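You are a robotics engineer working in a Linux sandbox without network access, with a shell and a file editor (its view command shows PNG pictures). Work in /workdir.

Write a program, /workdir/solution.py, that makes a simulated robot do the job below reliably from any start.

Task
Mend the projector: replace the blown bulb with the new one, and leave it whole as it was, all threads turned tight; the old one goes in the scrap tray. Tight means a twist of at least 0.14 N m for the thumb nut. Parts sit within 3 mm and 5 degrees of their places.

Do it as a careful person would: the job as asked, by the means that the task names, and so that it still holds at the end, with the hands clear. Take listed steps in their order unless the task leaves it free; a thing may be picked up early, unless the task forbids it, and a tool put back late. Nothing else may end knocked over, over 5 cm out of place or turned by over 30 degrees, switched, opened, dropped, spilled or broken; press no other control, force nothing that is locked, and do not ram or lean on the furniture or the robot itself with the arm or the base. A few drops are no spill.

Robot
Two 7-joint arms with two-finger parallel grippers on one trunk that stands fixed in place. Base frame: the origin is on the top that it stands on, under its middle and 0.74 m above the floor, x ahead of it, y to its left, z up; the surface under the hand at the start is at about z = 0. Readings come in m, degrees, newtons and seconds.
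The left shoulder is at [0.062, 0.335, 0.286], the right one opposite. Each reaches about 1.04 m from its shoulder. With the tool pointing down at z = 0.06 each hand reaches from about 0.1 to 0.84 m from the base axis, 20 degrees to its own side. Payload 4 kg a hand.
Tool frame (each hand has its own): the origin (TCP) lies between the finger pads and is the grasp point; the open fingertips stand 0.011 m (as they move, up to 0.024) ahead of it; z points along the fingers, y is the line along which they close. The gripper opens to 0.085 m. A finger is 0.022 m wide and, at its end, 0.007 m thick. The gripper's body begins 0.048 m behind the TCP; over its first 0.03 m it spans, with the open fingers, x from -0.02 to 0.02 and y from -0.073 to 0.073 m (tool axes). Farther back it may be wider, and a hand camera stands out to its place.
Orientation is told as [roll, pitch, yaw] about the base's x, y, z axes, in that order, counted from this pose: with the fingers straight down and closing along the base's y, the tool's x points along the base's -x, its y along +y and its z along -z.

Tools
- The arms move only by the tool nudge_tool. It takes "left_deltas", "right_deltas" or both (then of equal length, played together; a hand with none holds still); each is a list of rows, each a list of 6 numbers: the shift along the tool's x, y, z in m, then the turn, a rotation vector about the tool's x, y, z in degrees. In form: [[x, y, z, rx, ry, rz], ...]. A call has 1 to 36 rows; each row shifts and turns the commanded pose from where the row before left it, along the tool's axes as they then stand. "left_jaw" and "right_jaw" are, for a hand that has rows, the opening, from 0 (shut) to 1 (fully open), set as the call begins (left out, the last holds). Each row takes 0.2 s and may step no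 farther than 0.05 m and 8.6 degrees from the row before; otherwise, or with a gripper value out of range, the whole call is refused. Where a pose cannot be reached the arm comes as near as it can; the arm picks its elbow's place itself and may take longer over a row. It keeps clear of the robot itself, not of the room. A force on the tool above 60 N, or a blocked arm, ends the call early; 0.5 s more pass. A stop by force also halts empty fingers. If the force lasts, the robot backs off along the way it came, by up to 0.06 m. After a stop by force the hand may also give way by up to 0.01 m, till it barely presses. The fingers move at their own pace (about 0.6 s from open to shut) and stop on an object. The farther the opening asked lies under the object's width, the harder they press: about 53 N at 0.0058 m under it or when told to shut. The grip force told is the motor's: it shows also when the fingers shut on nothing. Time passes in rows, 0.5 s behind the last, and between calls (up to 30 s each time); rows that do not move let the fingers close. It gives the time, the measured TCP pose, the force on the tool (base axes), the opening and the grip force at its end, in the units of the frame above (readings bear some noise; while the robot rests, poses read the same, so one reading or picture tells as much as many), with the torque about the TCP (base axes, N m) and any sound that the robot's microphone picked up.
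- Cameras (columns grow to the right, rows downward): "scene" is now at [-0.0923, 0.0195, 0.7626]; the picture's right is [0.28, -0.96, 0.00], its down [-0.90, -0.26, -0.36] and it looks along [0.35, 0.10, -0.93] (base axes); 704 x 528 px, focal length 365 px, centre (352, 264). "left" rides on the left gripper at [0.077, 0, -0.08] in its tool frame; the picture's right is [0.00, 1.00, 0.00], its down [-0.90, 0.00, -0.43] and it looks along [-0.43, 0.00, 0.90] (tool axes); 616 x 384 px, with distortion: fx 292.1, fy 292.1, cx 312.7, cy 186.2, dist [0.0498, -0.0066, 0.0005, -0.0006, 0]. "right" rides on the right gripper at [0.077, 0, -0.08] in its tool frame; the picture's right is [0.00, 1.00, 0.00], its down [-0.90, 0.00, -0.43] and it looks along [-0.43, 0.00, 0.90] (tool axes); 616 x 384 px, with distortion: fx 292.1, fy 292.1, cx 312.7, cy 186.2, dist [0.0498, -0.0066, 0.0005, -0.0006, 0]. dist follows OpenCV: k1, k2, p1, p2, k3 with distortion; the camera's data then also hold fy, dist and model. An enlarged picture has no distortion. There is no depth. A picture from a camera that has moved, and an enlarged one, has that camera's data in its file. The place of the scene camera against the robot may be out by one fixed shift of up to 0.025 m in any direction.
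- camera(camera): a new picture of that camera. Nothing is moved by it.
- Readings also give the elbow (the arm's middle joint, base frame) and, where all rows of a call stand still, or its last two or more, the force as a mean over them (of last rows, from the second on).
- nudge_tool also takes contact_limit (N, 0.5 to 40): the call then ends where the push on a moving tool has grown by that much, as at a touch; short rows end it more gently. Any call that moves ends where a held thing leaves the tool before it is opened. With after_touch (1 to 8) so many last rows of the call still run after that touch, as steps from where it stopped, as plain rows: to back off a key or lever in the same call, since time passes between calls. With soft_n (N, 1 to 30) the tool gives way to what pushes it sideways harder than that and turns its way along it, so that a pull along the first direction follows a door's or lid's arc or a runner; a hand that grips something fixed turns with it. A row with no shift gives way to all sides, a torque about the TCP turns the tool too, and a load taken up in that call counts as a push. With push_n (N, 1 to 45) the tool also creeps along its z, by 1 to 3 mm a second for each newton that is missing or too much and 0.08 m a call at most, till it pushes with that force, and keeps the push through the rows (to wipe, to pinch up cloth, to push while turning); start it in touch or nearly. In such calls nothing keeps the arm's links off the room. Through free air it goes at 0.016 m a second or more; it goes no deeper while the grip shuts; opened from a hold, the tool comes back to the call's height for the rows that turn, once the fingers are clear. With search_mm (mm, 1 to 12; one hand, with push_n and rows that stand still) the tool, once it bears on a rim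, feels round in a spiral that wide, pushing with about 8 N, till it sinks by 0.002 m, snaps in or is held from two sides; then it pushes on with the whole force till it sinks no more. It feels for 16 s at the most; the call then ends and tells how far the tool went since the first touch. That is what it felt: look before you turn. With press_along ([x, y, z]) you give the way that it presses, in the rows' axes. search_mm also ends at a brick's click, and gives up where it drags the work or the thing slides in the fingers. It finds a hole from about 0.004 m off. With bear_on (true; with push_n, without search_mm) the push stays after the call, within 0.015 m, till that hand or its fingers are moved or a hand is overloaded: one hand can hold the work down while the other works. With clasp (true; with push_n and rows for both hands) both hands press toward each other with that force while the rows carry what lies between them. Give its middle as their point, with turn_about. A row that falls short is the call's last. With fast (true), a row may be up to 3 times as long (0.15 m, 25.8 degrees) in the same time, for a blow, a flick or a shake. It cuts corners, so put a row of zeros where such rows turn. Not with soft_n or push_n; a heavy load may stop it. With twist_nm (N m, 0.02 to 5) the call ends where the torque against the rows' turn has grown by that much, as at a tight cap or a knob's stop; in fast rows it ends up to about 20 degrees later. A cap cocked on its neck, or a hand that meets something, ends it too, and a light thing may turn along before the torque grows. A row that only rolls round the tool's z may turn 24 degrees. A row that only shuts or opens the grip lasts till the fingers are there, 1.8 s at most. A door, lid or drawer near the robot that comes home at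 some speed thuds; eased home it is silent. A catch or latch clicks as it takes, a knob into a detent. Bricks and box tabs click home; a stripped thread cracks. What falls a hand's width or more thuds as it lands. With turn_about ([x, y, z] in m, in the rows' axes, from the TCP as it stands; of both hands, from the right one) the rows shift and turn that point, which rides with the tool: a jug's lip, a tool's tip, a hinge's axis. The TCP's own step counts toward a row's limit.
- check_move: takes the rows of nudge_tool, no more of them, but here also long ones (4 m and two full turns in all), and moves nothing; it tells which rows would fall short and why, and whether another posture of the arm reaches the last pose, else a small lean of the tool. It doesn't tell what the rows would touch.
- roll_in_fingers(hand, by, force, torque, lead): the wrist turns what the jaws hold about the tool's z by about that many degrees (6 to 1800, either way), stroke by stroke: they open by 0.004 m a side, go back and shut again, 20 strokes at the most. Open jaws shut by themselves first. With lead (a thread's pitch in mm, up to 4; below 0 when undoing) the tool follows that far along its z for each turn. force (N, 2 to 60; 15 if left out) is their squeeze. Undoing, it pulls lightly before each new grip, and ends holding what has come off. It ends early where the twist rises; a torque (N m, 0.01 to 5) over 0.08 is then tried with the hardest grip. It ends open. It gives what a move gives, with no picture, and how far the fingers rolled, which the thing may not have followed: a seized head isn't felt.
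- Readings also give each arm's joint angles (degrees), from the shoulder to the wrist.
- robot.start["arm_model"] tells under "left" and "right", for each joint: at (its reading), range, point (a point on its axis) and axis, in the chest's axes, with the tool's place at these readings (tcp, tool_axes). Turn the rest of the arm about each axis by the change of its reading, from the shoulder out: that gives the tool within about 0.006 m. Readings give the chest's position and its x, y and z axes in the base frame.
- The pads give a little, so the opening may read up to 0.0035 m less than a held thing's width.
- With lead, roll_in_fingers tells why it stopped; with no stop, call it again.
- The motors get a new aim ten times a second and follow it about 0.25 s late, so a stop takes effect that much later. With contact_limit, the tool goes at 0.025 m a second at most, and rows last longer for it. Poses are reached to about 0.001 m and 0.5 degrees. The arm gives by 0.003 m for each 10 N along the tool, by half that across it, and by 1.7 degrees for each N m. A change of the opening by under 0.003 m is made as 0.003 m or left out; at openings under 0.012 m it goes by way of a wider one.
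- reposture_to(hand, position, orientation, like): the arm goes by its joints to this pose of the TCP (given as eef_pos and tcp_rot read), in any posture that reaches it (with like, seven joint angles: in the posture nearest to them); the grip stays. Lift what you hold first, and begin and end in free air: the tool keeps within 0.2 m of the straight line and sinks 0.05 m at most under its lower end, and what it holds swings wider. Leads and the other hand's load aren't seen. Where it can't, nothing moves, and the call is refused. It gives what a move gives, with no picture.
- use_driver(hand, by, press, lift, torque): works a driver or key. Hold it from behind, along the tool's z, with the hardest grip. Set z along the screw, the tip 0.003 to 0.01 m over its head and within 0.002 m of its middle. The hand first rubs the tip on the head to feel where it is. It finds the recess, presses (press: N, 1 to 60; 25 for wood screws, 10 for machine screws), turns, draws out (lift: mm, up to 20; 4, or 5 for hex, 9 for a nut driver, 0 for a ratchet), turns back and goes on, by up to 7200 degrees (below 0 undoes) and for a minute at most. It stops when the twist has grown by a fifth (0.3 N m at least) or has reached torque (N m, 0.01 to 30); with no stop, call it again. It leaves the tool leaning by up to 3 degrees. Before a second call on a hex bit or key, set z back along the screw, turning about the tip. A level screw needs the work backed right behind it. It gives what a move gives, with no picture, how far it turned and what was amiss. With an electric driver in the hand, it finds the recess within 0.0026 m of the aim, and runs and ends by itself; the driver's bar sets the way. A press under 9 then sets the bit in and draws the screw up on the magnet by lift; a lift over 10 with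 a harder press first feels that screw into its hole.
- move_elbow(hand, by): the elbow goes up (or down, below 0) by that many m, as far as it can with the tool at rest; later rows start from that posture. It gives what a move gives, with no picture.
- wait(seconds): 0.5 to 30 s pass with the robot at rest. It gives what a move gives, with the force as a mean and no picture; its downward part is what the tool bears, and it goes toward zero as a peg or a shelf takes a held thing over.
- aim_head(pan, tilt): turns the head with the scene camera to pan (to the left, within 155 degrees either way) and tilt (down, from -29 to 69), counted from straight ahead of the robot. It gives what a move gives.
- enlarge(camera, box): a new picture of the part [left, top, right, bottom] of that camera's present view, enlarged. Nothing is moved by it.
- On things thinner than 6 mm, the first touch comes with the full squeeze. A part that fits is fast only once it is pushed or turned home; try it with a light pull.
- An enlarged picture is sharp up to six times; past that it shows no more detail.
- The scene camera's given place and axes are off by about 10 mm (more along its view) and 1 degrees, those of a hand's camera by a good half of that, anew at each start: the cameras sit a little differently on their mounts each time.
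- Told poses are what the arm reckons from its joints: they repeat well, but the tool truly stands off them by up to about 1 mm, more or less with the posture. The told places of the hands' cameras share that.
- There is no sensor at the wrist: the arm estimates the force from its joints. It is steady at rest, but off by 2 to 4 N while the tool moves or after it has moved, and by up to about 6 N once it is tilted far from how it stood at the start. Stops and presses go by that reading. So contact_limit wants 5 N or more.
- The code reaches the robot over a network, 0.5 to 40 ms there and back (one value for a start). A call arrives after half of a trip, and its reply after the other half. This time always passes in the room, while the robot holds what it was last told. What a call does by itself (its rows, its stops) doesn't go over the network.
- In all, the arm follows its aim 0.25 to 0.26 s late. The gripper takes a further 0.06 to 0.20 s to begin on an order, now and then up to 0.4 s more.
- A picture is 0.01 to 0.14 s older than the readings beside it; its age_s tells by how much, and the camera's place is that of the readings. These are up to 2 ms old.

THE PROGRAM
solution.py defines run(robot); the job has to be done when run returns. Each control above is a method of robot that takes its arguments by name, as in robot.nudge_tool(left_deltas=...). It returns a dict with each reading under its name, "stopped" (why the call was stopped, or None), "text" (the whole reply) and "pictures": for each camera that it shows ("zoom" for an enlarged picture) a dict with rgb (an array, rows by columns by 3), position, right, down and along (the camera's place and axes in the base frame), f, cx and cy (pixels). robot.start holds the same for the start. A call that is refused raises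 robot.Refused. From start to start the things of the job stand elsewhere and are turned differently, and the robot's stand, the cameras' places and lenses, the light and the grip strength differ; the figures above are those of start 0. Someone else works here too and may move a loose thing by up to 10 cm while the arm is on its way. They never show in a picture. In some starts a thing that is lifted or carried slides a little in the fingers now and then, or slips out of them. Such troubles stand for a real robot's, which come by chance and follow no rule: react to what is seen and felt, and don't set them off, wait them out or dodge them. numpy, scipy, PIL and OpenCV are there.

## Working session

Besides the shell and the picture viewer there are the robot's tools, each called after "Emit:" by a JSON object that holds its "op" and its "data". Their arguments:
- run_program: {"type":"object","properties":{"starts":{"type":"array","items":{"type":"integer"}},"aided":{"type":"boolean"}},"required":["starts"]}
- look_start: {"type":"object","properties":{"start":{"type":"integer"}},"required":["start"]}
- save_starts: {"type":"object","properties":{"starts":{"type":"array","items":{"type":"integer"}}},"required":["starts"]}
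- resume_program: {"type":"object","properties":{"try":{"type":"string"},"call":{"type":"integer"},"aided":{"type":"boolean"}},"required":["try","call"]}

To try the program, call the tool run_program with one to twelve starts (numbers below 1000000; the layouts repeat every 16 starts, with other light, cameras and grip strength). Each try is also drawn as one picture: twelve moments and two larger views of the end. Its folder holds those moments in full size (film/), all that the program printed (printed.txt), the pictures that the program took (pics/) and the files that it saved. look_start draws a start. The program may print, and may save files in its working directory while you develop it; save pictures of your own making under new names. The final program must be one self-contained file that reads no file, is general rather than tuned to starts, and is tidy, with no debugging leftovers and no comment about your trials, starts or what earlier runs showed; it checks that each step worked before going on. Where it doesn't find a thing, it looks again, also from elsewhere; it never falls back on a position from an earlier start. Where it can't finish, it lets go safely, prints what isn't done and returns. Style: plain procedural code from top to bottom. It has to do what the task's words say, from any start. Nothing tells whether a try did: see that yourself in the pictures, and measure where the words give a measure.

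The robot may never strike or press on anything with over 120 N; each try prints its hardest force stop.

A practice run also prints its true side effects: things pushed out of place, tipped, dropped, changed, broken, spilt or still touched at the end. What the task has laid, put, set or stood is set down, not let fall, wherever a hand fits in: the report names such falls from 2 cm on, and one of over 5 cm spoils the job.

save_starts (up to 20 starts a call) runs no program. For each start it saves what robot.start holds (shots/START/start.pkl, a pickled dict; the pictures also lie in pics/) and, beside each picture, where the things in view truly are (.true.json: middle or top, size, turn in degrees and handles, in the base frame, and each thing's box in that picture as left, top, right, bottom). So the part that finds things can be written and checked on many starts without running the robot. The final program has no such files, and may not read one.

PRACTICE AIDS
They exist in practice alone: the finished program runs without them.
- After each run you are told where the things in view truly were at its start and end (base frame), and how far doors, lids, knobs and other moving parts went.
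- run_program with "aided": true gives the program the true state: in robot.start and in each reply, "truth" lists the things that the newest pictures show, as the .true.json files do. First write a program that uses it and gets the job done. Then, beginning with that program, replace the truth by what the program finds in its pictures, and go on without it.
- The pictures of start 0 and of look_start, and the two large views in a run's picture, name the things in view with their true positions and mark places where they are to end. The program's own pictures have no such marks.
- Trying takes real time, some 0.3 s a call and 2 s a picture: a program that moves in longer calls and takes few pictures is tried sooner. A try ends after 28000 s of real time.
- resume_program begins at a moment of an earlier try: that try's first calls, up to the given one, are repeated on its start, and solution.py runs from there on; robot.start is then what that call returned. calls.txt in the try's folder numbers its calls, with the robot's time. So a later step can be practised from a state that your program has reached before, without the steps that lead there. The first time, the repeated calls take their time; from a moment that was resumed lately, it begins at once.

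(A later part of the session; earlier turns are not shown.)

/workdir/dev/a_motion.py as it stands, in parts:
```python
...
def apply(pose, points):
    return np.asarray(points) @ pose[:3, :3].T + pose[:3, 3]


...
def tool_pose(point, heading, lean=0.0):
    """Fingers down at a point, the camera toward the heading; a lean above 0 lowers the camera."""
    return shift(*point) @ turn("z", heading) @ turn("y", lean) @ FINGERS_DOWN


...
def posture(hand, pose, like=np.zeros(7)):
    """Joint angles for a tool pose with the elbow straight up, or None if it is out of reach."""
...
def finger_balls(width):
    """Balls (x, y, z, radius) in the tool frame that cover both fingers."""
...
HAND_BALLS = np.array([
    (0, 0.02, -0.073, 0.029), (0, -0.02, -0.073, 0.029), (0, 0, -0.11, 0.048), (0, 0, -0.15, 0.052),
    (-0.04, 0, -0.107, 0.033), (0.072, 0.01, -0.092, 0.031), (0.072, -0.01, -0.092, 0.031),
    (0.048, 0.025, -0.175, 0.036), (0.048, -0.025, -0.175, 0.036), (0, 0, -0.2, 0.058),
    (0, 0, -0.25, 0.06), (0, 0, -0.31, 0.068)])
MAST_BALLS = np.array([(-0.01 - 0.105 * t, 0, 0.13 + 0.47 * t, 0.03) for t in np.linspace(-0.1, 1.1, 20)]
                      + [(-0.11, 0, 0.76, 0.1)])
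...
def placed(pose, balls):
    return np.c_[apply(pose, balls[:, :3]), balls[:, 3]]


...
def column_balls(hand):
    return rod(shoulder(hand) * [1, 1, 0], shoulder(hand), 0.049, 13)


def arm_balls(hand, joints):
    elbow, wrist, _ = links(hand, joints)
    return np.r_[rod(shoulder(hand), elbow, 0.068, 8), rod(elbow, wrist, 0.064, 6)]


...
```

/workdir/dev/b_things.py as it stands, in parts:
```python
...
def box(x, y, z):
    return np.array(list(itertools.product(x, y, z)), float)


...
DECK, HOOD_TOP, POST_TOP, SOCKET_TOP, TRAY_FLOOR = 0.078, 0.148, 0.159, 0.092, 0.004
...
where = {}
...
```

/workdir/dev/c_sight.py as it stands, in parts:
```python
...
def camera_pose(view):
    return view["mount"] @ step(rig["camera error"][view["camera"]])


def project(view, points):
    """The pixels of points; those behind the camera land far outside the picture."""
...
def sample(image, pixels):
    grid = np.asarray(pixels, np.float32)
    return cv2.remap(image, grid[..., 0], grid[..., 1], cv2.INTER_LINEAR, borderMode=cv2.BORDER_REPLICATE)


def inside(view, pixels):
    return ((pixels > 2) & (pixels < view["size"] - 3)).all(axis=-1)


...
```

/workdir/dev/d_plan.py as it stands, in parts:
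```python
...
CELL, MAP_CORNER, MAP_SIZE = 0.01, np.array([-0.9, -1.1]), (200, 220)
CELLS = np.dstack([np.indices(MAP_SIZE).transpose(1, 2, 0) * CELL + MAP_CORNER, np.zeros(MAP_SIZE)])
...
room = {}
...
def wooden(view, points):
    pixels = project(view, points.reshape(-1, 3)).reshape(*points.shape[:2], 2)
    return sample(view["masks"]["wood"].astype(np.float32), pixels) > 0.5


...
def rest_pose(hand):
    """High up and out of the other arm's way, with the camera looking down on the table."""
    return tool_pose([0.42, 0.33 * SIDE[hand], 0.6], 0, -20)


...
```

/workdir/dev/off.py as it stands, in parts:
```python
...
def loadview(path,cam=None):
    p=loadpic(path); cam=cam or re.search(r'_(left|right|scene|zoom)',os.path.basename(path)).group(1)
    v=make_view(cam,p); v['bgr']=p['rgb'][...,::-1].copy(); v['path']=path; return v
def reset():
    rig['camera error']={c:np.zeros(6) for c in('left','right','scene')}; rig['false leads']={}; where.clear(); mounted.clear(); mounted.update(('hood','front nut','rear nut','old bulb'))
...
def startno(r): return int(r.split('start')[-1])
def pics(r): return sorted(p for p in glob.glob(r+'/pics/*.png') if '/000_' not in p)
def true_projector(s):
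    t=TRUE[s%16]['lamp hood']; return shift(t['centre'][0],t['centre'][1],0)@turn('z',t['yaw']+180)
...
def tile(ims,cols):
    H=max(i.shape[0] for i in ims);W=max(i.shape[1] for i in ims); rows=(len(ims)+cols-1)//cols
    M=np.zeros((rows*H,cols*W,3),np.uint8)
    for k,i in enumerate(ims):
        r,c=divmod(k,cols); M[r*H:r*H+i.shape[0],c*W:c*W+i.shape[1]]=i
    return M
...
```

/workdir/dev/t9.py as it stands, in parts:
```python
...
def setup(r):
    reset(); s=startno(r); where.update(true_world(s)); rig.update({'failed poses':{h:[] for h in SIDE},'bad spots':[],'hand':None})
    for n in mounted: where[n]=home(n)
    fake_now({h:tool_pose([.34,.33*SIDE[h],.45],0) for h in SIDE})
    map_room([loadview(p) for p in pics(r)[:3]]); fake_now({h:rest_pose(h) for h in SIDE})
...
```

Emit:
{"op": "run_program", "data": {"starts": [0,33,34,35,36,37,38,39,41,42,44,45]}}

```text
start 0: the program ran to its end; ended at 25 s after 24 calls; force stops 0; side effects: none; picture: runs/014_start0/film.png
truly, at the start (base frame, m): lamp hood middle [0.15, -0.035, 0.113], turned -90.0 degrees; new bulb middle [0.045, -0.24, 0.013], turned 155.0 degrees; thumb nut middle [0.13, 0.01, 0.155], turned -90.0 degrees; thumb nut middle [0.17, -0.08, 0.155], turned -90.0 degrees; proj scrap top [0.249, 0.281, 0.004], turned -81.0 degrees; leaflet middle [0.405, -0.067, 0.133], turned -97.0 degrees; slide projector middle [0.15, 0.014, 0.08], turned -90.0 degrees; scrap tray middle [0.249, 0.281, 0.014], turned -81.0 degrees; bulb holder middle [0.14, -0.245, 0.009], turned -90.0 degrees
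truly, at the end (base frame, m): lamp hood middle [0.15, -0.035, 0.113], turned -90.0 degrees; new bulb middle [0.045, -0.24, 0.013], turned 155.0 degrees; thumb nut middle [0.13, 0.01, 0.155], turned -90.0 degrees; thumb nut middle [0.17, -0.08, 0.155], turned -90.0 degrees; proj scrap top [0.249, 0.281, 0.004], turned -81.0 degrees; slide projector middle [0.15, 0.014, 0.08], turned -90.0 degrees; bulb holder middle [0.14, -0.245, 0.009], turned -90.0 degrees; leaflet middle [0.405, -0.067, 0.133], turned -97.0 degrees
would fall short: row 18, 19, 20, 21, 22, 23, 24, 25, 26, 27, 28, 29, 30, 31, 32, 33, 34, 35, 36 (row 18: the arm would meet the other arm; short by 0.006 m and 0.0 degrees; no clear posture reaches the last pose from here)
TEST column z0.2 h90 [ 0.06 -0.14  0.2 ] (0, -0.004, 0) left hand would fall short: row 20, 21, 22, 23, 24, 25, 26, 27, 28, 29, 30, 31, 32, 33, 34, 35, 36 (row 20: the arm would meet the other arm; short by 0.004 m and 0.0 degrees; no clear posture reaches the last pose from here)
TEST column z0.2 h-90 [ 0.06 -0.14  0.2 ] (0, -0.004, 0) left hand would fall short: row 9, 10, 11, 12, 13, 14, 15, 16, 17, 18, 19, 20, 21, 22, 23, 24, 25, 26, 27, 28, 29, 30, 31, 32, 33, 34, 35, 36 (row 9: the arm would meet the other arm; short by 0.003 m and 0.0 degrees; no clear posture reaches the last pose from here)
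TEST mast h0 [0.2 0.  0.2] (-0.005, 0, 0) every row is in reach
TEST mast h-90 [0.2 0.  0.2] (-0.005, 0, 0) left hand would fall short: row 34, 35, 36 (row 34: the arm would meet the robot's body; short by 0.003 m and 0.0 degrees; no clear posture reaches the last pose from here; it does with the tool turned by [-11.0, 11.0, 0.0] degrees about the base axes)
TEST mast h180 [0.2 0.  0.2] (-0.005, 0, 0) left hand would fall short: row 30, 31, 32, 33, 34, 35, 36 (row 30: the arm would meet the robot's body; short by 0.005 m and 0.0 degrees; no clear posture reaches the last pose from here; it does with the tool turned by [-30.0, 0.0, 0.0] degrees about the base axes)
TEST mastside h0 [0.   0.19 0.03] (0, -0.005, 0) left hand would fall short: row 2, 3, 4, 5, 6, 7, 8, 9, 10, 11, 12, 13, 14, 15, 16, 17, 22, 23, 24, 25, 26, 27, 28, 29, 30, 31, 32, 33, 34, 35, 36 (row 2: joint 4 at its end (1 is at the shoulder); short by 0.129 m and 0.0 degrees; no clear posture reaches the last pose from here)
TEST mastside h-90 [0.   0.19 0.03] (0, -0.005, 0) left hand would fall short: row 2, 3, 4, 5, 6, 7, 8, 9, 10, 11, 12, 13, 14, 15, 16, 17, 18, 19, 20, 21, 22, 23, 24, 25, 26, 27, 28, 29, 30, 31, 32, 33, 34, 35, 36 (row 2: joint 4 at its end (1 is at the shoulder); short by 0.131 m and 0.0 degrees; no clear posture reaches the last pose from here)
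TEST mastside h90 [0.   0.19 0.03] (0, -0.005, 0) left hand would fall short: row 2, 3, 4, 5, 6, 7, 8, 9, 10, 11, 12, 13, 14, 15, 16, 17, 26, 27, 28, 29, 30, 31, 32, 33, 34, 35, 36 (row 2: joint 4 at its end (1 is at the shoulder); short by 0.125 m and 0.0 degrees; no clear posture reaches the last pose from here)

start 33: the program ran to its end; ended at 19 s after 10 calls; force stops 0; side effects: none; picture: runs/014_start33/film.png
truly, at the start (base frame, m): lamp hood middle [0.15, 0.135, 0.113], turned 90.0 degrees; new bulb middle [0.283, 0.121, 0.013], turned -54.0 degrees; thumb nut middle [0.17, 0.09, 0.155], turned 90.0 degrees; thumb nut middle [0.13, 0.18, 0.155], turned 90.0 degrees; proj scrap top [0.161, -0.178, 0.004], turned 95.0 degrees
truly, at the end (base frame, m): lamp hood middle [0.15, 0.135, 0.113], turned 90.0 degrees; new bulb middle [0.283, 0.121, 0.013], turned -54.0 degrees; thumb nut middle [0.17, 0.09, 0.155], turned 90.0 degrees; thumb nut middle [0.13, 0.18, 0.155], turned 90.0 degrees; proj scrap top [0.161, -0.178, 0.004], turned 95.0 degrees
True
True
left [  1.3   0.2   1.7  53.8  -0.2 106.3   0.3] [-0.000e+00 -1.000e-01  0.000e+00  5.440e+01  0.000e+00  1.058e+02
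  0.000e+00]
right [2.100e+00 1.000e-01 2.200e+00 5.390e+01 2.000e-01 1.062e+02 1.000e-01] [ 0.000e+00 -1.000e-01  0.000e+00  5.440e+01 -0.000e+00  1.058e+02
 -0.000e+00]

start 34: the program ran to its end; ended at 19 s after 10 calls; force stops 0; side effects: none; picture: runs/014_start34/film.png
truly, at the start (base frame, m): lamp hood middle [0.15, 0.135, 0.113], turned 90.0 degrees; new bulb middle [0.3, 0.177, 0.013], turned 114.0 degrees; thumb nut middle [0.17, 0.09, 0.155], turned 90.0 degrees; thumb nut middle [0.13, 0.18, 0.155], turned 90.0 degrees; proj scrap top [0.064, -0.166, 0.004], turned 99.0 degrees; slide projector middle [0.15, 0.086, 0.08], turned 90.0 degrees
truly, at the end (base frame, m): lamp hood middle [0.15, 0.135, 0.113], turned 90.0 degrees; new bulb middle [0.3, 0.177, 0.013], turned 114.0 degrees; thumb nut middle [0.17, 0.09, 0.155], turned 90.0 degrees; thumb nut middle [0.13, 0.18, 0.155], turned 90.0 degrees; proj scrap top [0.064, -0.166, 0.004], turned 99.0 degrees
True
True
left [ 2.400e+00  1.000e-01  3.200e+00  5.390e+01 -5.000e-01  1.063e+02
  6.000e-01] [-0.000e+00 -1.000e-01  0.000e+00  5.440e+01  0.000e+00  1.058e+02
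  0.000e+00]
right [2.700e+00 1.000e-01 3.000e+00 5.390e+01 0.000e+00 1.063e+02 4.000e-01] [ 0.000e+00 -1.000e-01  0.000e+00  5.440e+01 -0.000e+00  1.058e+02
 -0.000e+00]

start 35: the program ran to its end; ended at 19 s after 10 calls; force stops 0; side effects: none; picture: runs/014_start35/film.png
truly, at the start (base frame, m): lamp hood middle [0.15, -0.035, 0.113], turned -90.0 degrees; new bulb middle [0.234, -0.215, 0.013], turned -104.0 degrees; thumb nut middle [0.13, 0.01, 0.155], turned -90.0 degrees; thumb nut middle [0.17, -0.08, 0.155], turned -90.0 degrees; proj scrap top [0.276, 0.303, 0.004], turned -79.0 degrees; leaflet middle [0.431, -0.133, 0.133], turned -103.0 degrees; scrap tray middle [0.276, 0.303, 0.014], turned -79.0 degrees; slide projector middle [0.15, 0.014, 0.08], turned -90.0 degrees; bulb holder middle [0.14, -0.245, 0.009], turned -90.0 degrees
truly, at the end (base frame, m): lamp hood middle [0.15, -0.035, 0.113], turned -90.0 degrees; new bulb middle [0.234, -0.215, 0.013], turned -104.0 degrees; thumb nut middle [0.13, 0.01, 0.155], turned -90.0 degrees; thumb nut middle [0.17, -0.08, 0.155], turned -90.0 degrees; proj scrap top [0.276, 0.303, 0.004], turned -79.0 degrees
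True
True
left [-2.100e+00  2.000e-01 -1.900e+00  5.400e+01  1.000e-01  1.061e+02
  2.000e-01] [-0.000e+00 -1.000e-01  0.000e+00  5.440e+01  0.000e+00  1.058e+02
  0.000e+00]
right [ 1.000e-01  1.000e-01  5.000e-01  5.380e+01 -2.000e-01  1.063e+02
  6.000e-01] [ 0.000e+00 -1.000e-01  0.000e+00  5.440e+01 -0.000e+00  1.058e+02
 -0.000e+00]

start 36: the program ran to its end; ended at 19 s after 10 calls; force stops 0; side effects: none; picture: runs/014_start36/film.png
truly, at the start (base frame, m): lamp hood middle [0.15, -0.035, 0.113], turned -90.0 degrees; new bulb middle [0.004, -0.144, 0.013], turned 100.0 degrees; thumb nut middle [0.13, 0.01, 0.155], turned -90.0 degrees; thumb nut middle [0.17, -0.08, 0.155], turned -90.0 degrees; proj scrap top [0.211, 0.302, 0.004], turned -66.0 degrees; leaflet middle [0.482, -0.09, 0.133], turned -109.0 degrees; scrap tray middle [0.211, 0.302, 0.014], turned -66.0 degrees; bulb holder middle [0.14, -0.245, 0.009], turned -90.0 degrees
truly, at the end (base frame, m): lamp hood middle [0.15, -0.035, 0.113], turned -90.0 degrees; new bulb middle [0.004, -0.144, 0.013], turned 100.0 degrees; thumb nut middle [0.13, 0.01, 0.155], turned -90.0 degrees; thumb nut middle [0.17, -0.08, 0.155], turned -90.0 degrees; proj scrap top [0.211, 0.302, 0.004], turned -66.0 degrees
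True
True
left [-1.20e+00  1.00e-01 -1.10e+00  5.40e+01  1.00e-01  1.06e+02  2.00e-01] [-0.000e+00 -1.000e-01  0.000e+00  5.440e+01  0.000e+00  1.058e+02
  0.000e+00]
right [-2.60e+00  1.00e-01 -2.30e+00  5.41e+01 -1.00e-01  1.06e+02  2.00e-01] [ 0.000e+00 -1.000e-01  0.000e+00  5.440e+01 -0.000e+00  1.058e+02
 -0.000e+00]

start 37: the program ran to its end; ended at 18 s after 10 calls; force stops 0; side effects: none; picture: runs/014_start37/film.png
truly, at the start (base frame, m): lamp hood middle [0.15, 0.135, 0.113], turned 90.0 degrees; new bulb middle [0.229, 0.41, 0.013], turned 51.0 degrees; thumb nut middle [0.17, 0.09, 0.155], turned 90.0 degrees; thumb nut middle [0.13, 0.18, 0.155], turned 90.0 degrees; proj scrap top [0.214, -0.192, 0.004], turned 82.0 degrees; slide projector middle [0.15, 0.086, 0.08], turned 90.0 degrees
truly, at the end (base frame, m): lamp hood middle [0.15, 0.135, 0.113], turned 90.0 degrees; new bulb middle [0.229, 0.41, 0.013], turned 51.0 degrees; thumb nut middle [0.17, 0.09, 0.155], turned 90.0 degrees; thumb nut middle [0.13, 0.18, 0.155], turned 90.0 degrees; proj scrap top [0.214, -0.192, 0.004], turned 82.0 degrees
True
True
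left [-1.000e-01  0.000e+00  1.000e-01  5.410e+01  0.000e+00  1.059e+02
  1.000e-01] [-0.000e+00 -1.000e-01  0.000e+00  5.440e+01  0.000e+00  1.058e+02
  0.000e+00]
right [3.600e+00 0.000e+00 3.600e+00 5.400e+01 2.000e-01 1.061e+02 1.000e-01] [ 0.000e+00 -1.000e-01  0.000e+00  5.440e+01 -0.000e+00  1.058e+02
 -0.000e+00]

start 38: the program ran to its end; ended at 19 s after 10 calls; force stops 0; side effects: none; picture: runs/014_start38/film.png
truly, at the start (base frame, m): lamp hood middle [0.15, -0.035, 0.113], turned -90.0 degrees; new bulb middle [0.273, -0.112, 0.013], turned 177.0 degrees; thumb nut middle [0.13, 0.01, 0.155], turned -90.0 degrees; thumb nut middle [0.17, -0.08, 0.155], turned -90.0 degrees; proj scrap top [0.307, 0.287, 0.004], turned -82.0 degrees; leaflet middle [0.475, -0.151, 0.133], turned -79.0 degrees; slide projector middle [0.15, 0.014, 0.08], turned -90.0 degrees
truly, at the end (base frame, m): lamp hood middle [0.15, -0.035, 0.113], turned -90.0 degrees; new bulb middle [0.273, -0.112, 0.013], turned 177.0 degrees; thumb nut middle [0.13, 0.01, 0.155], turned -90.0 degrees; thumb nut middle [0.17, -0.08, 0.155], turned -90.0 degrees; proj scrap top [0.307, 0.287, 0.004], turned -82.0 degrees
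True
True
left [3.100e+00 1.000e-01 3.100e+00 5.390e+01 3.000e-01 1.062e+02 1.000e-01] [-0.000e+00 -1.000e-01  0.000e+00  5.440e+01  0.000e+00  1.058e+02
  0.000e+00]
right [  2.6   0.2   2.9  53.7   0.  106.4   0.4] [ 0.000e+00 -1.000e-01  0.000e+00  5.440e+01 -0.000e+00  1.058e+02
 -0.000e+00]

start 39: the program ran to its end; ended at 18 s after 10 calls; force stops 0; side effects: none; picture: runs/014_start39/film.png
truly, at the start (base frame, m): lamp hood middle [0.2, -0.015, 0.113], turned 90.0 degrees; new bulb middle [0.109, 0.146, 0.013], turned 90.0 degrees; thumb nut middle [0.22, -0.06, 0.155], turned 90.0 degrees; thumb nut middle [0.18, 0.03, 0.155], turned 90.0 degrees; proj scrap top [0.272, -0.321, 0.004], turned 96.0 degrees; scrap tray middle [0.272, -0.321, 0.014], turned 96.0 degrees; slide projector middle [0.2, -0.064, 0.08], turned 90.0 degrees; bulb holder middle [0.21, 0.195, 0.009], turned 90.0 degrees
truly, at the end (base frame, m): lamp hood middle [0.2, -0.015, 0.113], turned 90.0 degrees; new bulb middle [0.109, 0.146, 0.013], turned 90.0 degrees; thumb nut middle [0.22, -0.06, 0.155], turned 90.0 degrees; thumb nut middle [0.18, 0.03, 0.155], turned 90.0 degrees; proj scrap top [0.272, -0.321, 0.004], turned 96.0 degrees
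True
True
left [ 2.000e-01 -1.000e-01  5.000e-01  5.420e+01 -2.000e-01  1.059e+02
  4.000e-01] [-0.000e+00 -1.000e-01  0.000e+00  5.440e+01  0.000e+00  1.058e+02
  0.000e+00]
right [ 3.000e+00  1.000e-01  3.400e+00  5.390e+01 -2.000e-01  1.062e+02
  3.000e-01] [ 0.000e+00 -1.000e-01  0.000e+00  5.440e+01 -0.000e+00  1.058e+02
 -0.000e+00]

start 41: the program ran to its end; ended at 19 s after 10 calls; force stops 0; side effects: none; picture: runs/014_start41/film.png
truly, at the start (base frame, m): lamp hood middle [0.2, 0.185, 0.113], turned 90.0 degrees; new bulb middle [0.29, 0.315, 0.013], turned -13.0 degrees; thumb nut middle [0.22, 0.14, 0.155], turned 90.0 degrees; thumb nut middle [0.18, 0.23, 0.155], turned 90.0 degrees; proj scrap top [0.272, -0.173, 0.004], turned 87.0 degrees; slide projector middle [0.2, 0.136, 0.08], turned 90.0 degrees; bulb holder middle [0.21, 0.395, 0.009], turned 90.0 degrees
truly, at the end (base frame, m): lamp hood middle [0.2, 0.185, 0.113], turned 90.0 degrees; new bulb middle [0.29, 0.315, 0.013], turned -13.0 degrees; thumb nut middle [0.22, 0.14, 0.155], turned 90.0 degrees; thumb nut middle [0.18, 0.23, 0.155], turned 90.0 degrees; proj scrap top [0.272, -0.173, 0.004], turned 87.0 degrees
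True
True
left [ 1.90e+00  0.00e+00  2.30e+00  5.42e+01 -2.00e-01  1.06e+02  1.00e-01] [-0.000e+00 -1.000e-01  0.000e+00  5.440e+01  0.000e+00  1.058e+02
  0.000e+00]
right [ 1.90e+00  0.00e+00  2.10e+00  5.41e+01 -1.00e-01  1.06e+02  3.00e-01] [ 0.000e+00 -1.000e-01  0.000e+00  5.440e+01 -0.000e+00  1.058e+02
 -0.000e+00]

start 42: the program ran to its end; ended at 18 s after 10 calls; force stops 0; side effects: none; picture: runs/014_start42/film.png
truly, at the start (base frame, m): lamp hood middle [0.2, 0.135, 0.113], turned 90.0 degrees; new bulb middle [0.071, 0.206, 0.013], turned -44.0 degrees; thumb nut middle [0.22, 0.09, 0.155], turned 90.0 degrees; thumb nut middle [0.18, 0.18, 0.155], turned 90.0 degrees; proj scrap top [0.125, -0.179, 0.004], turned 117.0 degrees; slide projector middle [0.2, 0.086, 0.08], turned 90.0 degrees
truly, at the end (base frame, m): lamp hood middle [0.2, 0.135, 0.113], turned 90.0 degrees; new bulb middle [0.071, 0.206, 0.013], turned -44.0 degrees; thumb nut middle [0.22, 0.09, 0.155], turned 90.0 degrees; thumb nut middle [0.18, 0.18, 0.155], turned 90.0 degrees; proj scrap top [0.125, -0.179, 0.004], turned 117.0 degrees
True
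True
left [ 5.000e-01  2.000e-01  1.000e+00  5.380e+01 -3.000e-01  1.063e+02
  1.000e-01] [-0.000e+00 -1.000e-01  0.000e+00  5.440e+01  0.000e+00  1.058e+02
  0.000e+00]
right [8.000e-01 2.000e-01 9.000e-01 5.380e+01 1.000e-01 1.063e+02 3.000e-01] [ 0.000e+00 -1.000e-01  0.000e+00  5.440e+01 -0.000e+00  1.058e+02
 -0.000e+00]

start 44: the program ran to its end; ended at 19 s after 10 calls; force stops 0; side effects: none; picture: runs/014_start44/film.png
truly, at the start (base frame, m): lamp hood middle [0.15, -0.035, 0.113], turned -90.0 degrees; new bulb middle [0.126, -0.183, 0.013], turned 13.0 degrees; thumb nut middle [0.13, 0.01, 0.155], turned -90.0 degrees; thumb nut middle [0.17, -0.08, 0.155], turned -90.0 degrees; proj scrap top [0.202, 0.254, 0.004], turned -93.0 degrees; leaflet middle [0.47, 0.09, 0.133], turned -86.0 degrees; slide projector middle [0.15, 0.014, 0.08], turned -90.0 degrees; scrap tray middle [0.202, 0.254, 0.014], turned -93.0 degrees
truly, at the end (base frame, m): lamp hood middle [0.15, -0.035, 0.113], turned -90.0 degrees; new bulb middle [0.126, -0.183, 0.013], turned 13.0 degrees; thumb nut middle [0.13, 0.01, 0.155], turned -90.0 degrees; thumb nut middle [0.17, -0.08, 0.155], turned -90.0 degrees; proj scrap top [0.202, 0.254, 0.004], turned -93.0 degrees
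True
True
left [ -1.    0.3  -0.6  53.7  -0.2 106.3   0.3] [-0.000e+00 -1.000e-01  0.000e+00  5.440e+01  0.000e+00  1.058e+02
  0.000e+00]
right [ -3.4   0.   -2.9  54.4  -0.3 105.6   0.5] [ 0.000e+00 -1.000e-01  0.000e+00  5.440e+01 -0.000e+00  1.058e+02
 -0.000e+00]

start 45: the program ran to its end; ended at 18 s after 10 calls; force stops 0; side effects: none; picture: runs/014_start45/film.png
truly, at the start (base frame, m): lamp hood middle [0.2, 0.185, 0.113], turned 90.0 degrees; new bulb middle [0.295, 0.493, 0.013], turned -49.0 degrees; thumb nut middle [0.22, 0.14, 0.155], turned 90.0 degrees; thumb nut middle [0.18, 0.23, 0.155], turned 90.0 degrees; proj scrap top [0.198, -0.143, 0.004], turned 103.0 degrees; slide projector middle [0.2, 0.136, 0.08], turned 90.0 degrees; scrap tray middle [0.198, -0.143, 0.014], turned 103.0 degrees; bulb holder middle [0.21, 0.395, 0.009], turned 90.0 degrees
truly, at the end (base frame, m): lamp hood middle [0.2, 0.185, 0.113], turned 90.0 degrees; new bulb middle [0.295, 0.493, 0.013], turned -49.0 degrees; thumb nut middle [0.22, 0.14, 0.155], turned 90.0 degrees; thumb nut middle [0.18, 0.23, 0.155], turned 90.0 degrees; proj scrap top [0.198, -0.143, 0.004], turned 103.0 degrees
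True
True
left [ 4.000e-01  3.000e-01  7.000e-01  5.360e+01 -1.000e-01  1.064e+02
  1.000e-01] [-0.000e+00 -1.000e-01  0.000e+00  5.440e+01  0.000e+00  1.058e+02
  0.000e+00]
right [ 2.10e+00 -1.00e-01  2.20e+00  5.42e+01  1.00e-01  1.06e+02  2.00e-01] [ 0.000e+00 -1.000e-01  0.000e+00  5.440e+01 -0.000e+00  1.058e+02
 -0.000e+00]
```

```bash
cd /workdir && cat > dev/t13.py <<'E'
__name__='x'; exec(open('/workdir/dev/t9.py').read())
setup(RUNS[0]); where.clear(); room.clear()
for l in open('runs/014_start0/printed.txt'):
    if not l.startswith('TEST'): continue
    m=re.match(r'TEST (\w+) .*?h(-?\d+) \[(.*?)\] \((.*?)\) (.*)',l); k,hd,p,d,t=m.groups()
    p=np.array(p.split(),float); d=np.array(eval(d)); r=re.search(r'fall short: row (\d+).*\(row \d+: (.*?); short by ([\d.]+)',t)
    if not r or int(r.group(1))<3: print(k,p,hd,t[:60]); continue
    n=int(r.group(1))-2; last=tool_pose(p+d*(n-1),float(hd)); q=posture('left',last)
    B=np.r_[placed(last,np.r_[HAND_BALLS,finger_balls(.036)]),arm_balls('left',q)]
    O=np.r_[MAST_BALLS,column_balls('right'),arm_balls('right',posture('right',rest_pose('right')))]
    G=cdist(B[:,:3],O[:,:3])-B[:,3:]-O[:,3]; i,j=np.unravel_index(G.argmin(),G.shape)
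    print(k,hd,'last ok',last[:3,3],r.group(2),r.group(3),'model gap %.4f'%G.min(),i,O[j])
E
python3 dev/t13.py
```

```text
column 0 last ok [ 0.06  -0.212  0.028] the arm would meet the robot's body 0.004 model gap -0.0177 11 [ 0.0599 -0.33    0.3461  0.068 ]Traceback (most recent call last):
  File "/workdir/dev/t13.py", line 9, in <module>
    B=np.r_[placed(last,np.r_[HAND_BALLS,finger_balls(.036)]),arm_balls('left',q)]
                                                              ~~~~~~~~~^^^^^^^^^^
  File "<string>", line 162, in arm_balls
  File "<string>", line 93, in links
TypeError: 'NoneType' object is not subscriptable
```

```bash
cd /workdir && grep TEST runs/014_start0/printed.txt | sed 's/, [0-9]*, [0-9, ]*(/ (/' | cut -c1-260; sed -i "s/    B=np.r_\[placed(last,np.r_\[HAND_BALLS,finger_balls(.036)\]),arm_balls('left',q)\]/    B=np.r_[placed(last,np.r_[HAND_BALLS,finger_balls(.036)]),arm_balls('left',q) if q is not None else NO_BALLS]/" dev/t13.py; python3 dev/t13.py
```

```text
TEST column z0.028 h0 [ 0.06  -0.14   0.028] (0, -0.004, 0) left hand would fall short: row 21 (row 21: the arm would meet the robot's body; short by 0.004 m and 0.0 degrees; no clear posture reaches the last pose from here)
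TEST column z0.028 h90 [ 0.06  -0.14   0.028] (0, -0.004, 0) left hand would fall short: row 24 (row 24: the arm would meet the other arm; short by 0.005 m and 0.0 degrees; no clear posture reaches the last pose from here)
TEST column z0.028 h-90 [ 0.06  -0.14   0.028] (0, -0.004, 0) left hand would fall short: row 14 (row 14: the arm would meet the robot's body; short by 0.007 m and 0.0 degrees; no clear posture reaches the last pose from here)
TEST column z0.2 h0 [ 0.06 -0.14  0.2 ] (0, -0.004, 0) left hand would fall short: row 18 (row 18: the arm would meet the other arm; short by 0.006 m and 0.0 degrees; no clear posture reaches the last pose from here)
TEST column z0.2 h90 [ 0.06 -0.14  0.2 ] (0, -0.004, 0) left hand would fall short: row 20 (row 20: the arm would meet the other arm; short by 0.004 m and 0.0 degrees; no clear posture reaches the last pose from here)
TEST column z0.2 h-90 [ 0.06 -0.14  0.2 ] (0, -0.004, 0) left hand would fall short: row 9 (row 9: the arm would meet the other arm; short by 0.003 m and 0.0 degrees; no clear posture reaches the last pose from here)
TEST mast h0 [0.2 0.  0.2] (-0.005, 0, 0) every row is in reach
TEST mast h-90 [0.2 0.  0.2] (-0.005, 0, 0) left hand would fall short: row 34 (row 34: the arm would meet the robot's body; short by 0.003 m and 0.0 degrees; no clear posture reaches the last pose from here; it does with the tool turned by [-11.0, 11.0, 0.0] 
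TEST mast h180 [0.2 0.  0.2] (-0.005, 0, 0) left hand would fall short: row 30 (row 30: the arm would meet the robot's body; short by 0.005 m and 0.0 degrees; no clear posture reaches the last pose from here; it does with the tool turned by [-30.0, 0.0, 0.0] d
TEST mastside h0 [0.   0.19 0.03] (0, -0.005, 0) left hand would fall short: row 2 (row 2: joint 4 at its end (1 is at the shoulder); short by 0.129 m and 0.0 degrees; no clear posture reaches the last pose from here)
TEST mastside h-90 [0.   0.19 0.03] (0, -0.005, 0) left hand would fall short: row 2 (row 2: joint 4 at its end (1 is at the shoulder); short by 0.131 m and 0.0 degrees; no clear posture reaches the last pose from here)
TEST mastside h90 [0.   0.19 0.03] (0, -0.005, 0) left hand would fall short: row 2 (row 2: joint 4 at its end (1 is at the shoulder); short by 0.125 m and 0.0 degrees; no clear posture reaches the last pose from here)
column 0 last ok [ 0.06  -0.212  0.028] the arm would meet the robot's body 0.004 model gap -0.0177 11 [ 0.0599 -0.33    0.3461  0.068 ]
column 90 last ok [ 0.06  -0.224  0.028] the arm would meet the other arm 0.005 model gap -0.0297 11 [ 0.0599 -0.33    0.3461  0.068 ]
column -90 last ok [ 0.06  -0.184  0.028] the arm would meet the robot's body 0.007 model gap -0.0053 5 [ 0.06   -0.33    0.1192  0.049 ]
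column 0 last ok [ 0.06 -0.2   0.2 ] the arm would meet the other arm 0.006 model gap -0.0115 40 [ 0.06  -0.33   0.286  0.068]
column 90 last ok [ 0.06  -0.208  0.2  ] the arm would meet the other arm 0.004 model gap -0.0164 4 [ 0.06  -0.33   0.286  0.068]
column -90 last ok [ 0.06  -0.164  0.2  ] the arm would meet the other arm 0.003 model gap -0.0043 5 [ 0.06  -0.33   0.286  0.068]
mast [0.2 0.  0.2] 0 every row is in reach
mast -90 last ok [0.045 0.    0.2  ] the arm would meet the robot's body 0.003 model gap -0.0151 40 [-0.0393  0.      0.2611  0.03  ]
mast 180 last ok [0.065 0.    0.2  ] the arm would meet the robot's body 0.005 model gap -0.0208 5 [-0.0459  0.      0.2908  0.03  ]
mastside [0.   0.19 0.03] 0 left hand would fall short: row 2, 3, 4, 5, 6, 7, 8, 9, 10, 
mastside [0.   0.19 0.03] -90 left hand would fall short: row 2, 3, 4, 5, 6, 7, 8, 9, 10, 
mastside [0.   0.19 0.03] 90 left hand would fall short: row 2, 3, 4, 5, 6, 7, 8, 9, 10, 
```

```bash
cd /workdir && cat > dev/t14.py <<'E'
__name__='x'; exec(open('/workdir/dev/t9.py').read())
R14=sorted(glob.glob('/workdir/runs/014_start*'),key=lambda r:startno(r)%16)
def mismatch(first,second,height):
    """map over CELLS"""
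    fine=cv2.resize(CELLS.astype(np.float32),None,fx=3,fy=3)
    eye=camera_pose(first)[:3,3]
    pts=eye+(fine-eye)*(eye[2]-height)/eye[2]
    g=[sample(v['light']-cv2.GaussianBlur(v['light'],(0,0),4),project(v,pts.reshape(-1,3)).reshape(*pts.shape[:2],2)) for v in(first,second)]
    return cv2.blur(cv2.resize(np.minimum(np.abs(g[0]-g[1]),.05),MAP_SIZE[::-1],interpolation=cv2.INTER_AREA),(7,3))
ims=[]
for r in R14:
    reset(); P=pics(r); V=[loadview(p) for p in P[:5]]; t=time.time()
    for a,b in((3,0),(4,1)):
        A,B=mismatch(V[a],V[b],0),mismatch(V[a],V[b],-.74)
        ok=inside(V[a],project(V[a],CELLS.reshape(-1,3))).reshape(MAP_SIZE)&inside(V[b],project(V[b],CELLS.reshape(-1,3))).reshape(MAP_SIZE)&wooden(V[a],CELLS)
        im=cv2.applyColorMap(np.clip(128+np.log(A/B)*150,0,255).astype(np.uint8),cv2.COLORMAP_JET); im[~ok]=0
        ims.append(cv2.resize(np.ascontiguousarray(im[70:180,20:200][::-1,::-1]),None,fx=2,fy=2,interpolation=0))
print(time.time()-t)
cv2.imwrite('pics/t14.png',tile(ims,4))
E
python3 dev/t14.py
```

```text
0.2537508010864258
```

View /workdir/pics/t14.png

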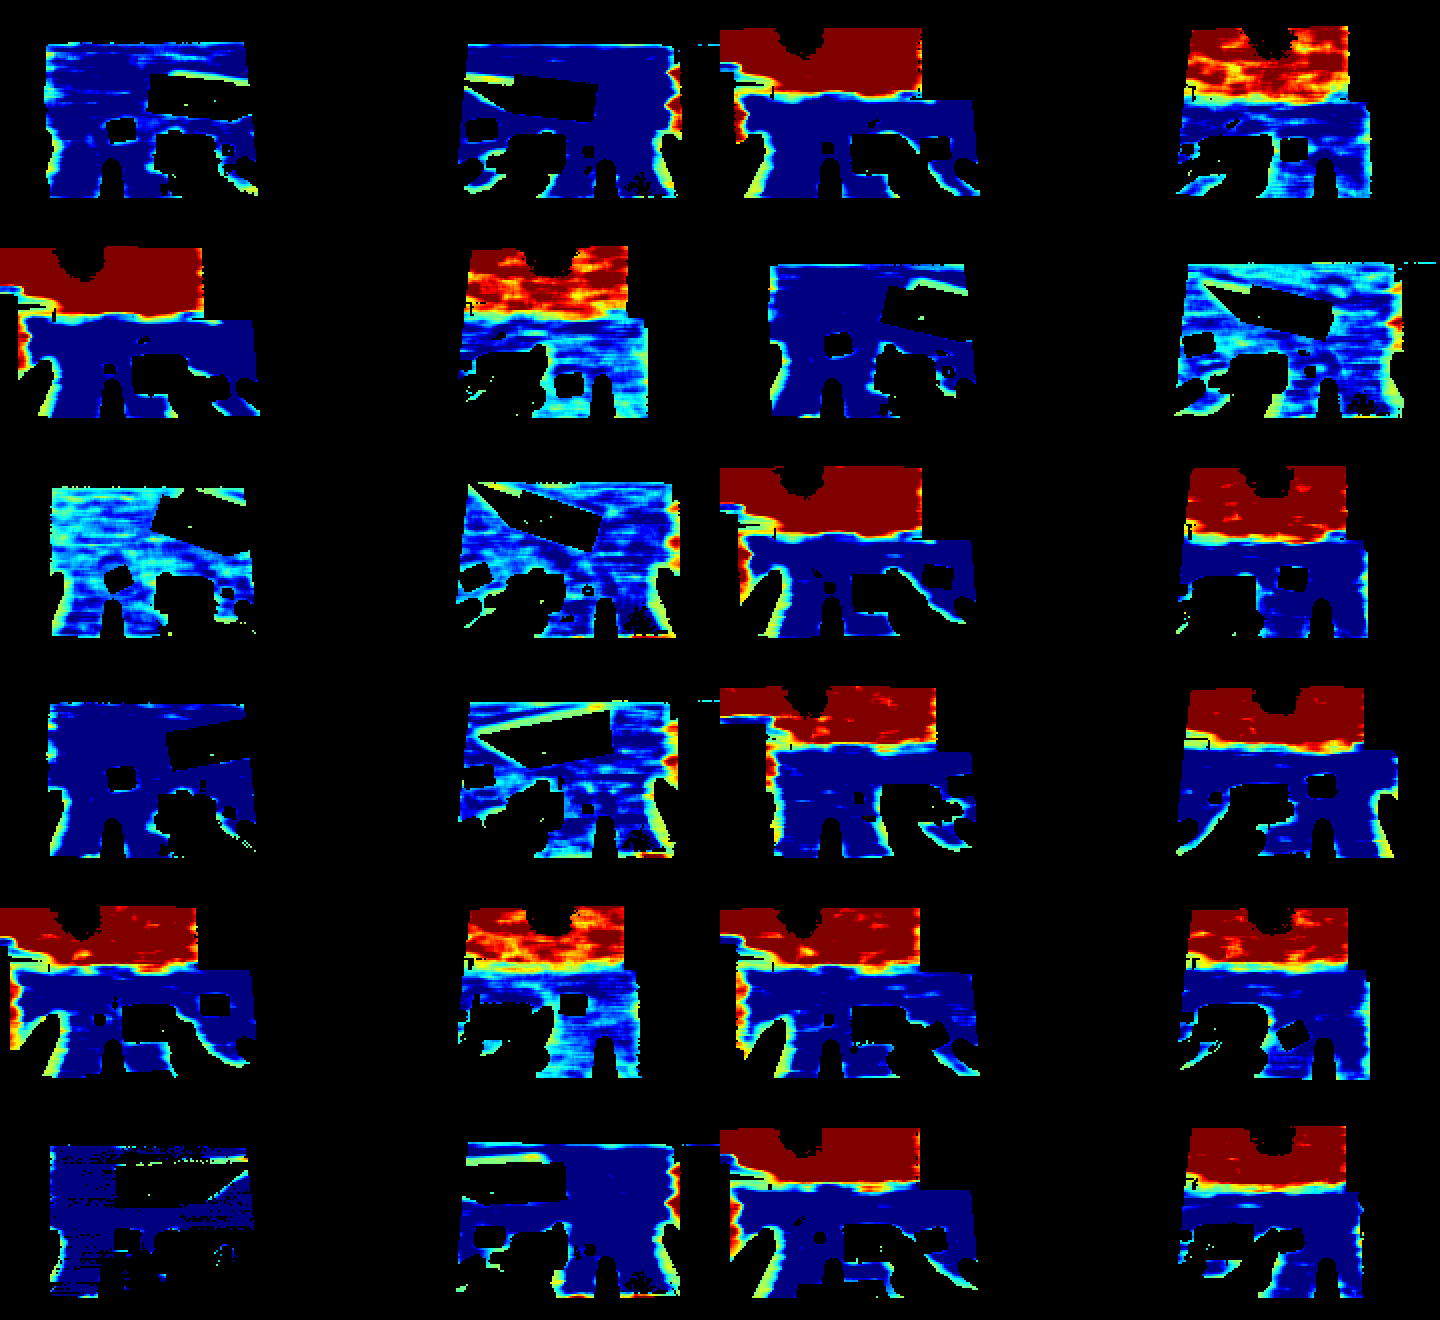

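```bash
cd /workdir && cat > dev/t15.py <<'E'
for f in ('a_motion','b_things','c_sight','off'): exec(open(f'/workdir/dev/{f}.py').read())
R14=sorted(glob.glob('/workdir/runs/014_start*'),key=lambda r:startno(r)%16)
out=[]
for r in RUNS+R14:
    P=pics(r)[:3] if '014' not in r else pics(r)[2:5]; T=true_projector(startno(r)); s='%3d'%startno(r)
    for p in P:
        v=loadview(p); red,yel,li=v['red'],-v['blue'],v['light']
        pts=apply(T,box(np.linspace(-.35,.35,40),np.r_[np.linspace(.1,.18,8),-np.linspace(.1,.18,8)],(0,))); px=project(v,pts); px=px[inside(v,px)][None]
        R,Y=sample(red,px)[0],sample(yel,px)[0]; k=Y>np.percentile(Y,80)-.12
        g=project(v,apply(T,box(np.linspace(-.06,.08,12),(-.055,-.045,.05),(DECK,))))[None]
        # generic estimate
        cand=(red>0)&(red<.45)&(yel>.25)&(yel<.85)&(li>3.8)&(li<5.2)
        H=cv2.GaussianBlur(np.histogram2d(red[cand],yel[cand],[45,60],[(0,.45),(.25,.85)])[0],(0,0),1.5); i,j=np.unravel_index(H.argmax(),H.shape)
        s+=' | wood %.2f %.2f mode %.2f %.2f grey %5.2f %5.2f L%.1f'%(np.median(R[k]),np.median(Y[k]),i*.01+.005,.255+j*.01,np.median(sample(red,g)),np.median(sample(yel,g)),np.median(sample(li,px)))
    print(s)
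E
python3 dev/t15.py
```

```text
 16 | wood 0.20 0.48 mode 0.20 0.46 grey -0.18 -0.04 L4.5 | wood 0.21 0.52 mode 0.21 0.51 grey  0.00  0.08 L4.3 | wood 0.20 0.46 mode 0.20 0.46 grey -0.01  0.07 L4.6
  1 | wood 0.19 0.47 mode 0.20 0.48 grey -0.01  0.07 L4.6 | wood 0.21 0.50 mode 0.21 0.48 grey -0.36 -0.13 L4.6 | wood 0.20 0.48 mode 0.21 0.48 grey -0.02  0.03 L4.5
 18 | wood 0.23 0.49 mode 0.23 0.48 grey  0.03  0.10 L4.6 | wood 0.18 0.45 mode 0.17 0.43 grey -0.43 -0.19 L4.7 | wood 0.21 0.49 mode 0.21 0.48 grey -0.00  0.04 L4.4
  3 | wood 0.26 0.57 mode 0.26 0.55 grey -0.01  0.06 L4.5 | wood 0.21 0.51 mode 0.21 0.51 grey  0.00  0.08 L4.4 | wood 0.21 0.49 mode 0.21 0.48 grey -0.00  0.08 L4.4
 20 | wood 0.18 0.45 mode 0.18 0.45 grey -0.09 -0.02 L4.5 | wood 0.16 0.43 mode 0.17 0.42 grey -0.05  0.01 L4.4 | wood 0.18 0.44 mode 0.18 0.42 grey -0.03  0.04 L4.3
 21 | wood 0.20 0.47 mode 0.21 0.48 grey -0.00  0.10 L4.7 | wood 0.16 0.45 mode 0.15 0.43 grey -0.43 -0.18 L4.7 | wood 0.19 0.46 mode 0.20 0.46 grey -0.02  0.02 L4.5
 22 | wood 0.18 0.46 mode 0.18 0.46 grey -0.05  0.00 L4.6 | wood 0.26 0.54 mode 0.26 0.52 grey  0.05  0.09 L4.4 | wood 0.20 0.50 mode 0.21 0.48 grey -0.00  0.08 L4.4
 23 | wood 0.23 0.49 mode 0.24 0.49 grey  0.03  0.11 L4.6 | wood 0.20 0.49 mode 0.20 0.47 grey -0.40 -0.15 L4.6 | wood 0.18 0.45 mode 0.18 0.46 grey -0.04  0.01 L4.6
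  8 | wood 0.18 0.44 mode 0.20 0.46 grey -0.01  0.06 L4.8 | wood 0.20 0.48 mode 0.20 0.46 grey -0.19 -0.06 L4.7 | wood 0.17 0.46 mode 0.17 0.46 grey -0.06  0.01 L4.6
 25 | wood 0.18 0.45 mode 0.18 0.46 grey -0.02  0.04 L4.6 | wood 0.17 0.46 mode 0.17 0.45 grey -0.21 -0.04 L4.7 | wood 0.22 0.51 mode 0.23 0.51 grey  0.02  0.09 L4.5
 26 | wood 0.21 0.46 mode 0.21 0.47 grey  0.01  0.08 L4.7 | wood 0.23 0.52 mode 0.23 0.51 grey -0.32 -0.08 L4.9 | wood 0.20 0.46 mode 0.20 0.46 grey -0.02  0.01 L4.6
 27 | wood 0.20 0.47 mode 0.21 0.47 grey -0.00  0.07 L4.7 | wood 0.22 0.51 mode 0.21 0.49 grey -0.01  0.05 L4.6 | wood 0.20 0.46 mode 0.20 0.46 grey -0.02  0.02 L4.5
 12 | wood 0.18 0.44 mode 0.18 0.43 grey -0.09 -0.03 L4.6 | wood 0.21 0.52 mode 0.21 0.51 grey  0.01  0.10 L4.4 | wood 0.19 0.47 mode 0.20 0.46 grey -0.01  0.08 L4.5
 29 | wood 0.18 0.43 mode 0.18 0.45 grey -0.02  0.01 L4.6 | wood 0.21 0.49 mode 0.21 0.48 grey -0.41 -0.16 L4.6 | wood 0.20 0.47 mode 0.20 0.47 grey -0.02  0.03 L4.4
 30 | wood 0.22 0.50 mode 0.23 0.51 grey  0.02  0.09 L4.6 | wood 0.21 0.48 mode 0.20 0.46 grey -0.40 -0.16 L4.8 | wood 0.19 0.47 mode 0.20 0.47 grey -0.03  0.02 L4.4
 31 | wood 0.26 0.54 mode 0.27 0.54 grey  0.01  0.08 L4.6 | wood 0.24 0.52 mode 0.24 0.51 grey  0.03  0.09 L4.4 | wood 0.23 0.51 mode 0.23 0.49 grey  0.02  0.11 L4.4
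  0 | wood 0.21 0.49 mode 0.21 0.48 grey -0.02  0.02 L4.3 | wood 0.18 0.47 mode 0.18 0.47 grey -0.00  0.10 L4.1 | wood 0.22 0.50 mode 0.21 0.49 grey  0.04  0.14 L4.5
 33 | wood 0.23 0.51 mode 0.24 0.52 grey  0.03  0.12 L4.6 | wood 0.22 0.49 mode 0.21 0.47 grey -0.01  0.02 L4.6 | wood 0.18 0.45 mode 0.18 0.45 grey -0.05 -0.00 L4.5
 34 | wood 0.18 0.45 mode 0.18 0.45 grey -0.03  0.04 L4.8 | wood 0.20 0.44 mode 0.20 0.43 grey -0.03 -0.03 L4.8 | wood 0.19 0.46 mode 0.20 0.45 grey -0.00  0.05 L4.3
 35 | wood 0.21 0.50 mode 0.21 0.49 grey -0.16  0.05 L4.6 | wood 0.17 0.47 mode 0.18 0.47 grey -0.00  0.11 L4.2 | wood 0.20 0.48 mode 0.20 0.47 grey  0.02  0.11 L4.4
 36 | wood 0.19 0.45 mode 0.20 0.43 grey -0.08 -0.02 L4.5 | wood 0.17 0.43 mode 0.17 0.43 grey -0.03  0.04 L4.2 | wood 0.17 0.44 mode 0.17 0.42 grey -0.01  0.10 L4.2
 37 | wood 0.16 0.43 mode 0.17 0.43 grey -0.02  0.07 L4.5 | wood 0.21 0.49 mode 0.21 0.47 grey -0.03  0.02 L4.7 | wood 0.20 0.45 mode 0.21 0.45 grey  0.04  0.08 L4.6
 38 | wood 0.22 0.51 mode 0.21 0.51 grey -0.01  0.04 L4.5 | wood 0.26 0.55 mode 0.26 0.54 grey  0.09  0.20 L4.3 | wood 0.22 0.48 mode 0.21 0.46 grey  0.05  0.14 L4.2
 39 | wood 0.23 0.47 mode 0.24 0.48 grey  0.03  0.09 L4.7 | wood 0.18 0.46 mode 0.18 0.45 grey -0.04  0.00 L4.7 | wood 0.22 0.50 mode 0.21 0.49 grey  0.06  0.16 L4.5
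 41 | wood 0.18 0.42 mode 0.18 0.43 grey -0.03  0.00 L4.5 | wood 0.20 0.45 mode 0.20 0.43 grey -0.10 -0.02 L4.7 | wood 0.15 0.43 mode 0.15 0.43 grey -0.06 -0.02 L4.5
 42 | wood 0.19 0.45 mode 0.20 0.46 grey -0.00  0.09 L4.7 | wood 0.18 0.47 mode 0.18 0.46 grey -0.08  0.01 L4.7 | wood 0.21 0.49 mode 0.21 0.48 grey -0.01  0.04 L4.6
 44 | wood 0.24 0.51 mode 0.24 0.51 grey -0.01  0.04 L4.5 | wood 0.10 0.37 mode 0.10 0.38 grey -0.09 -0.00 L4.4 | wood 0.21 0.49 mode 0.21 0.48 grey  0.02  0.12 L4.2
 45 | wood 0.23 0.49 mode 0.23 0.49 grey  0.02  0.10 L4.7 | wood 0.21 0.48 mode 0.21 0.47 grey -0.17 -0.05 L4.9 | wood 0.20 0.47 mode 0.20 0.46 grey -0.02  0.02 L4.8
```

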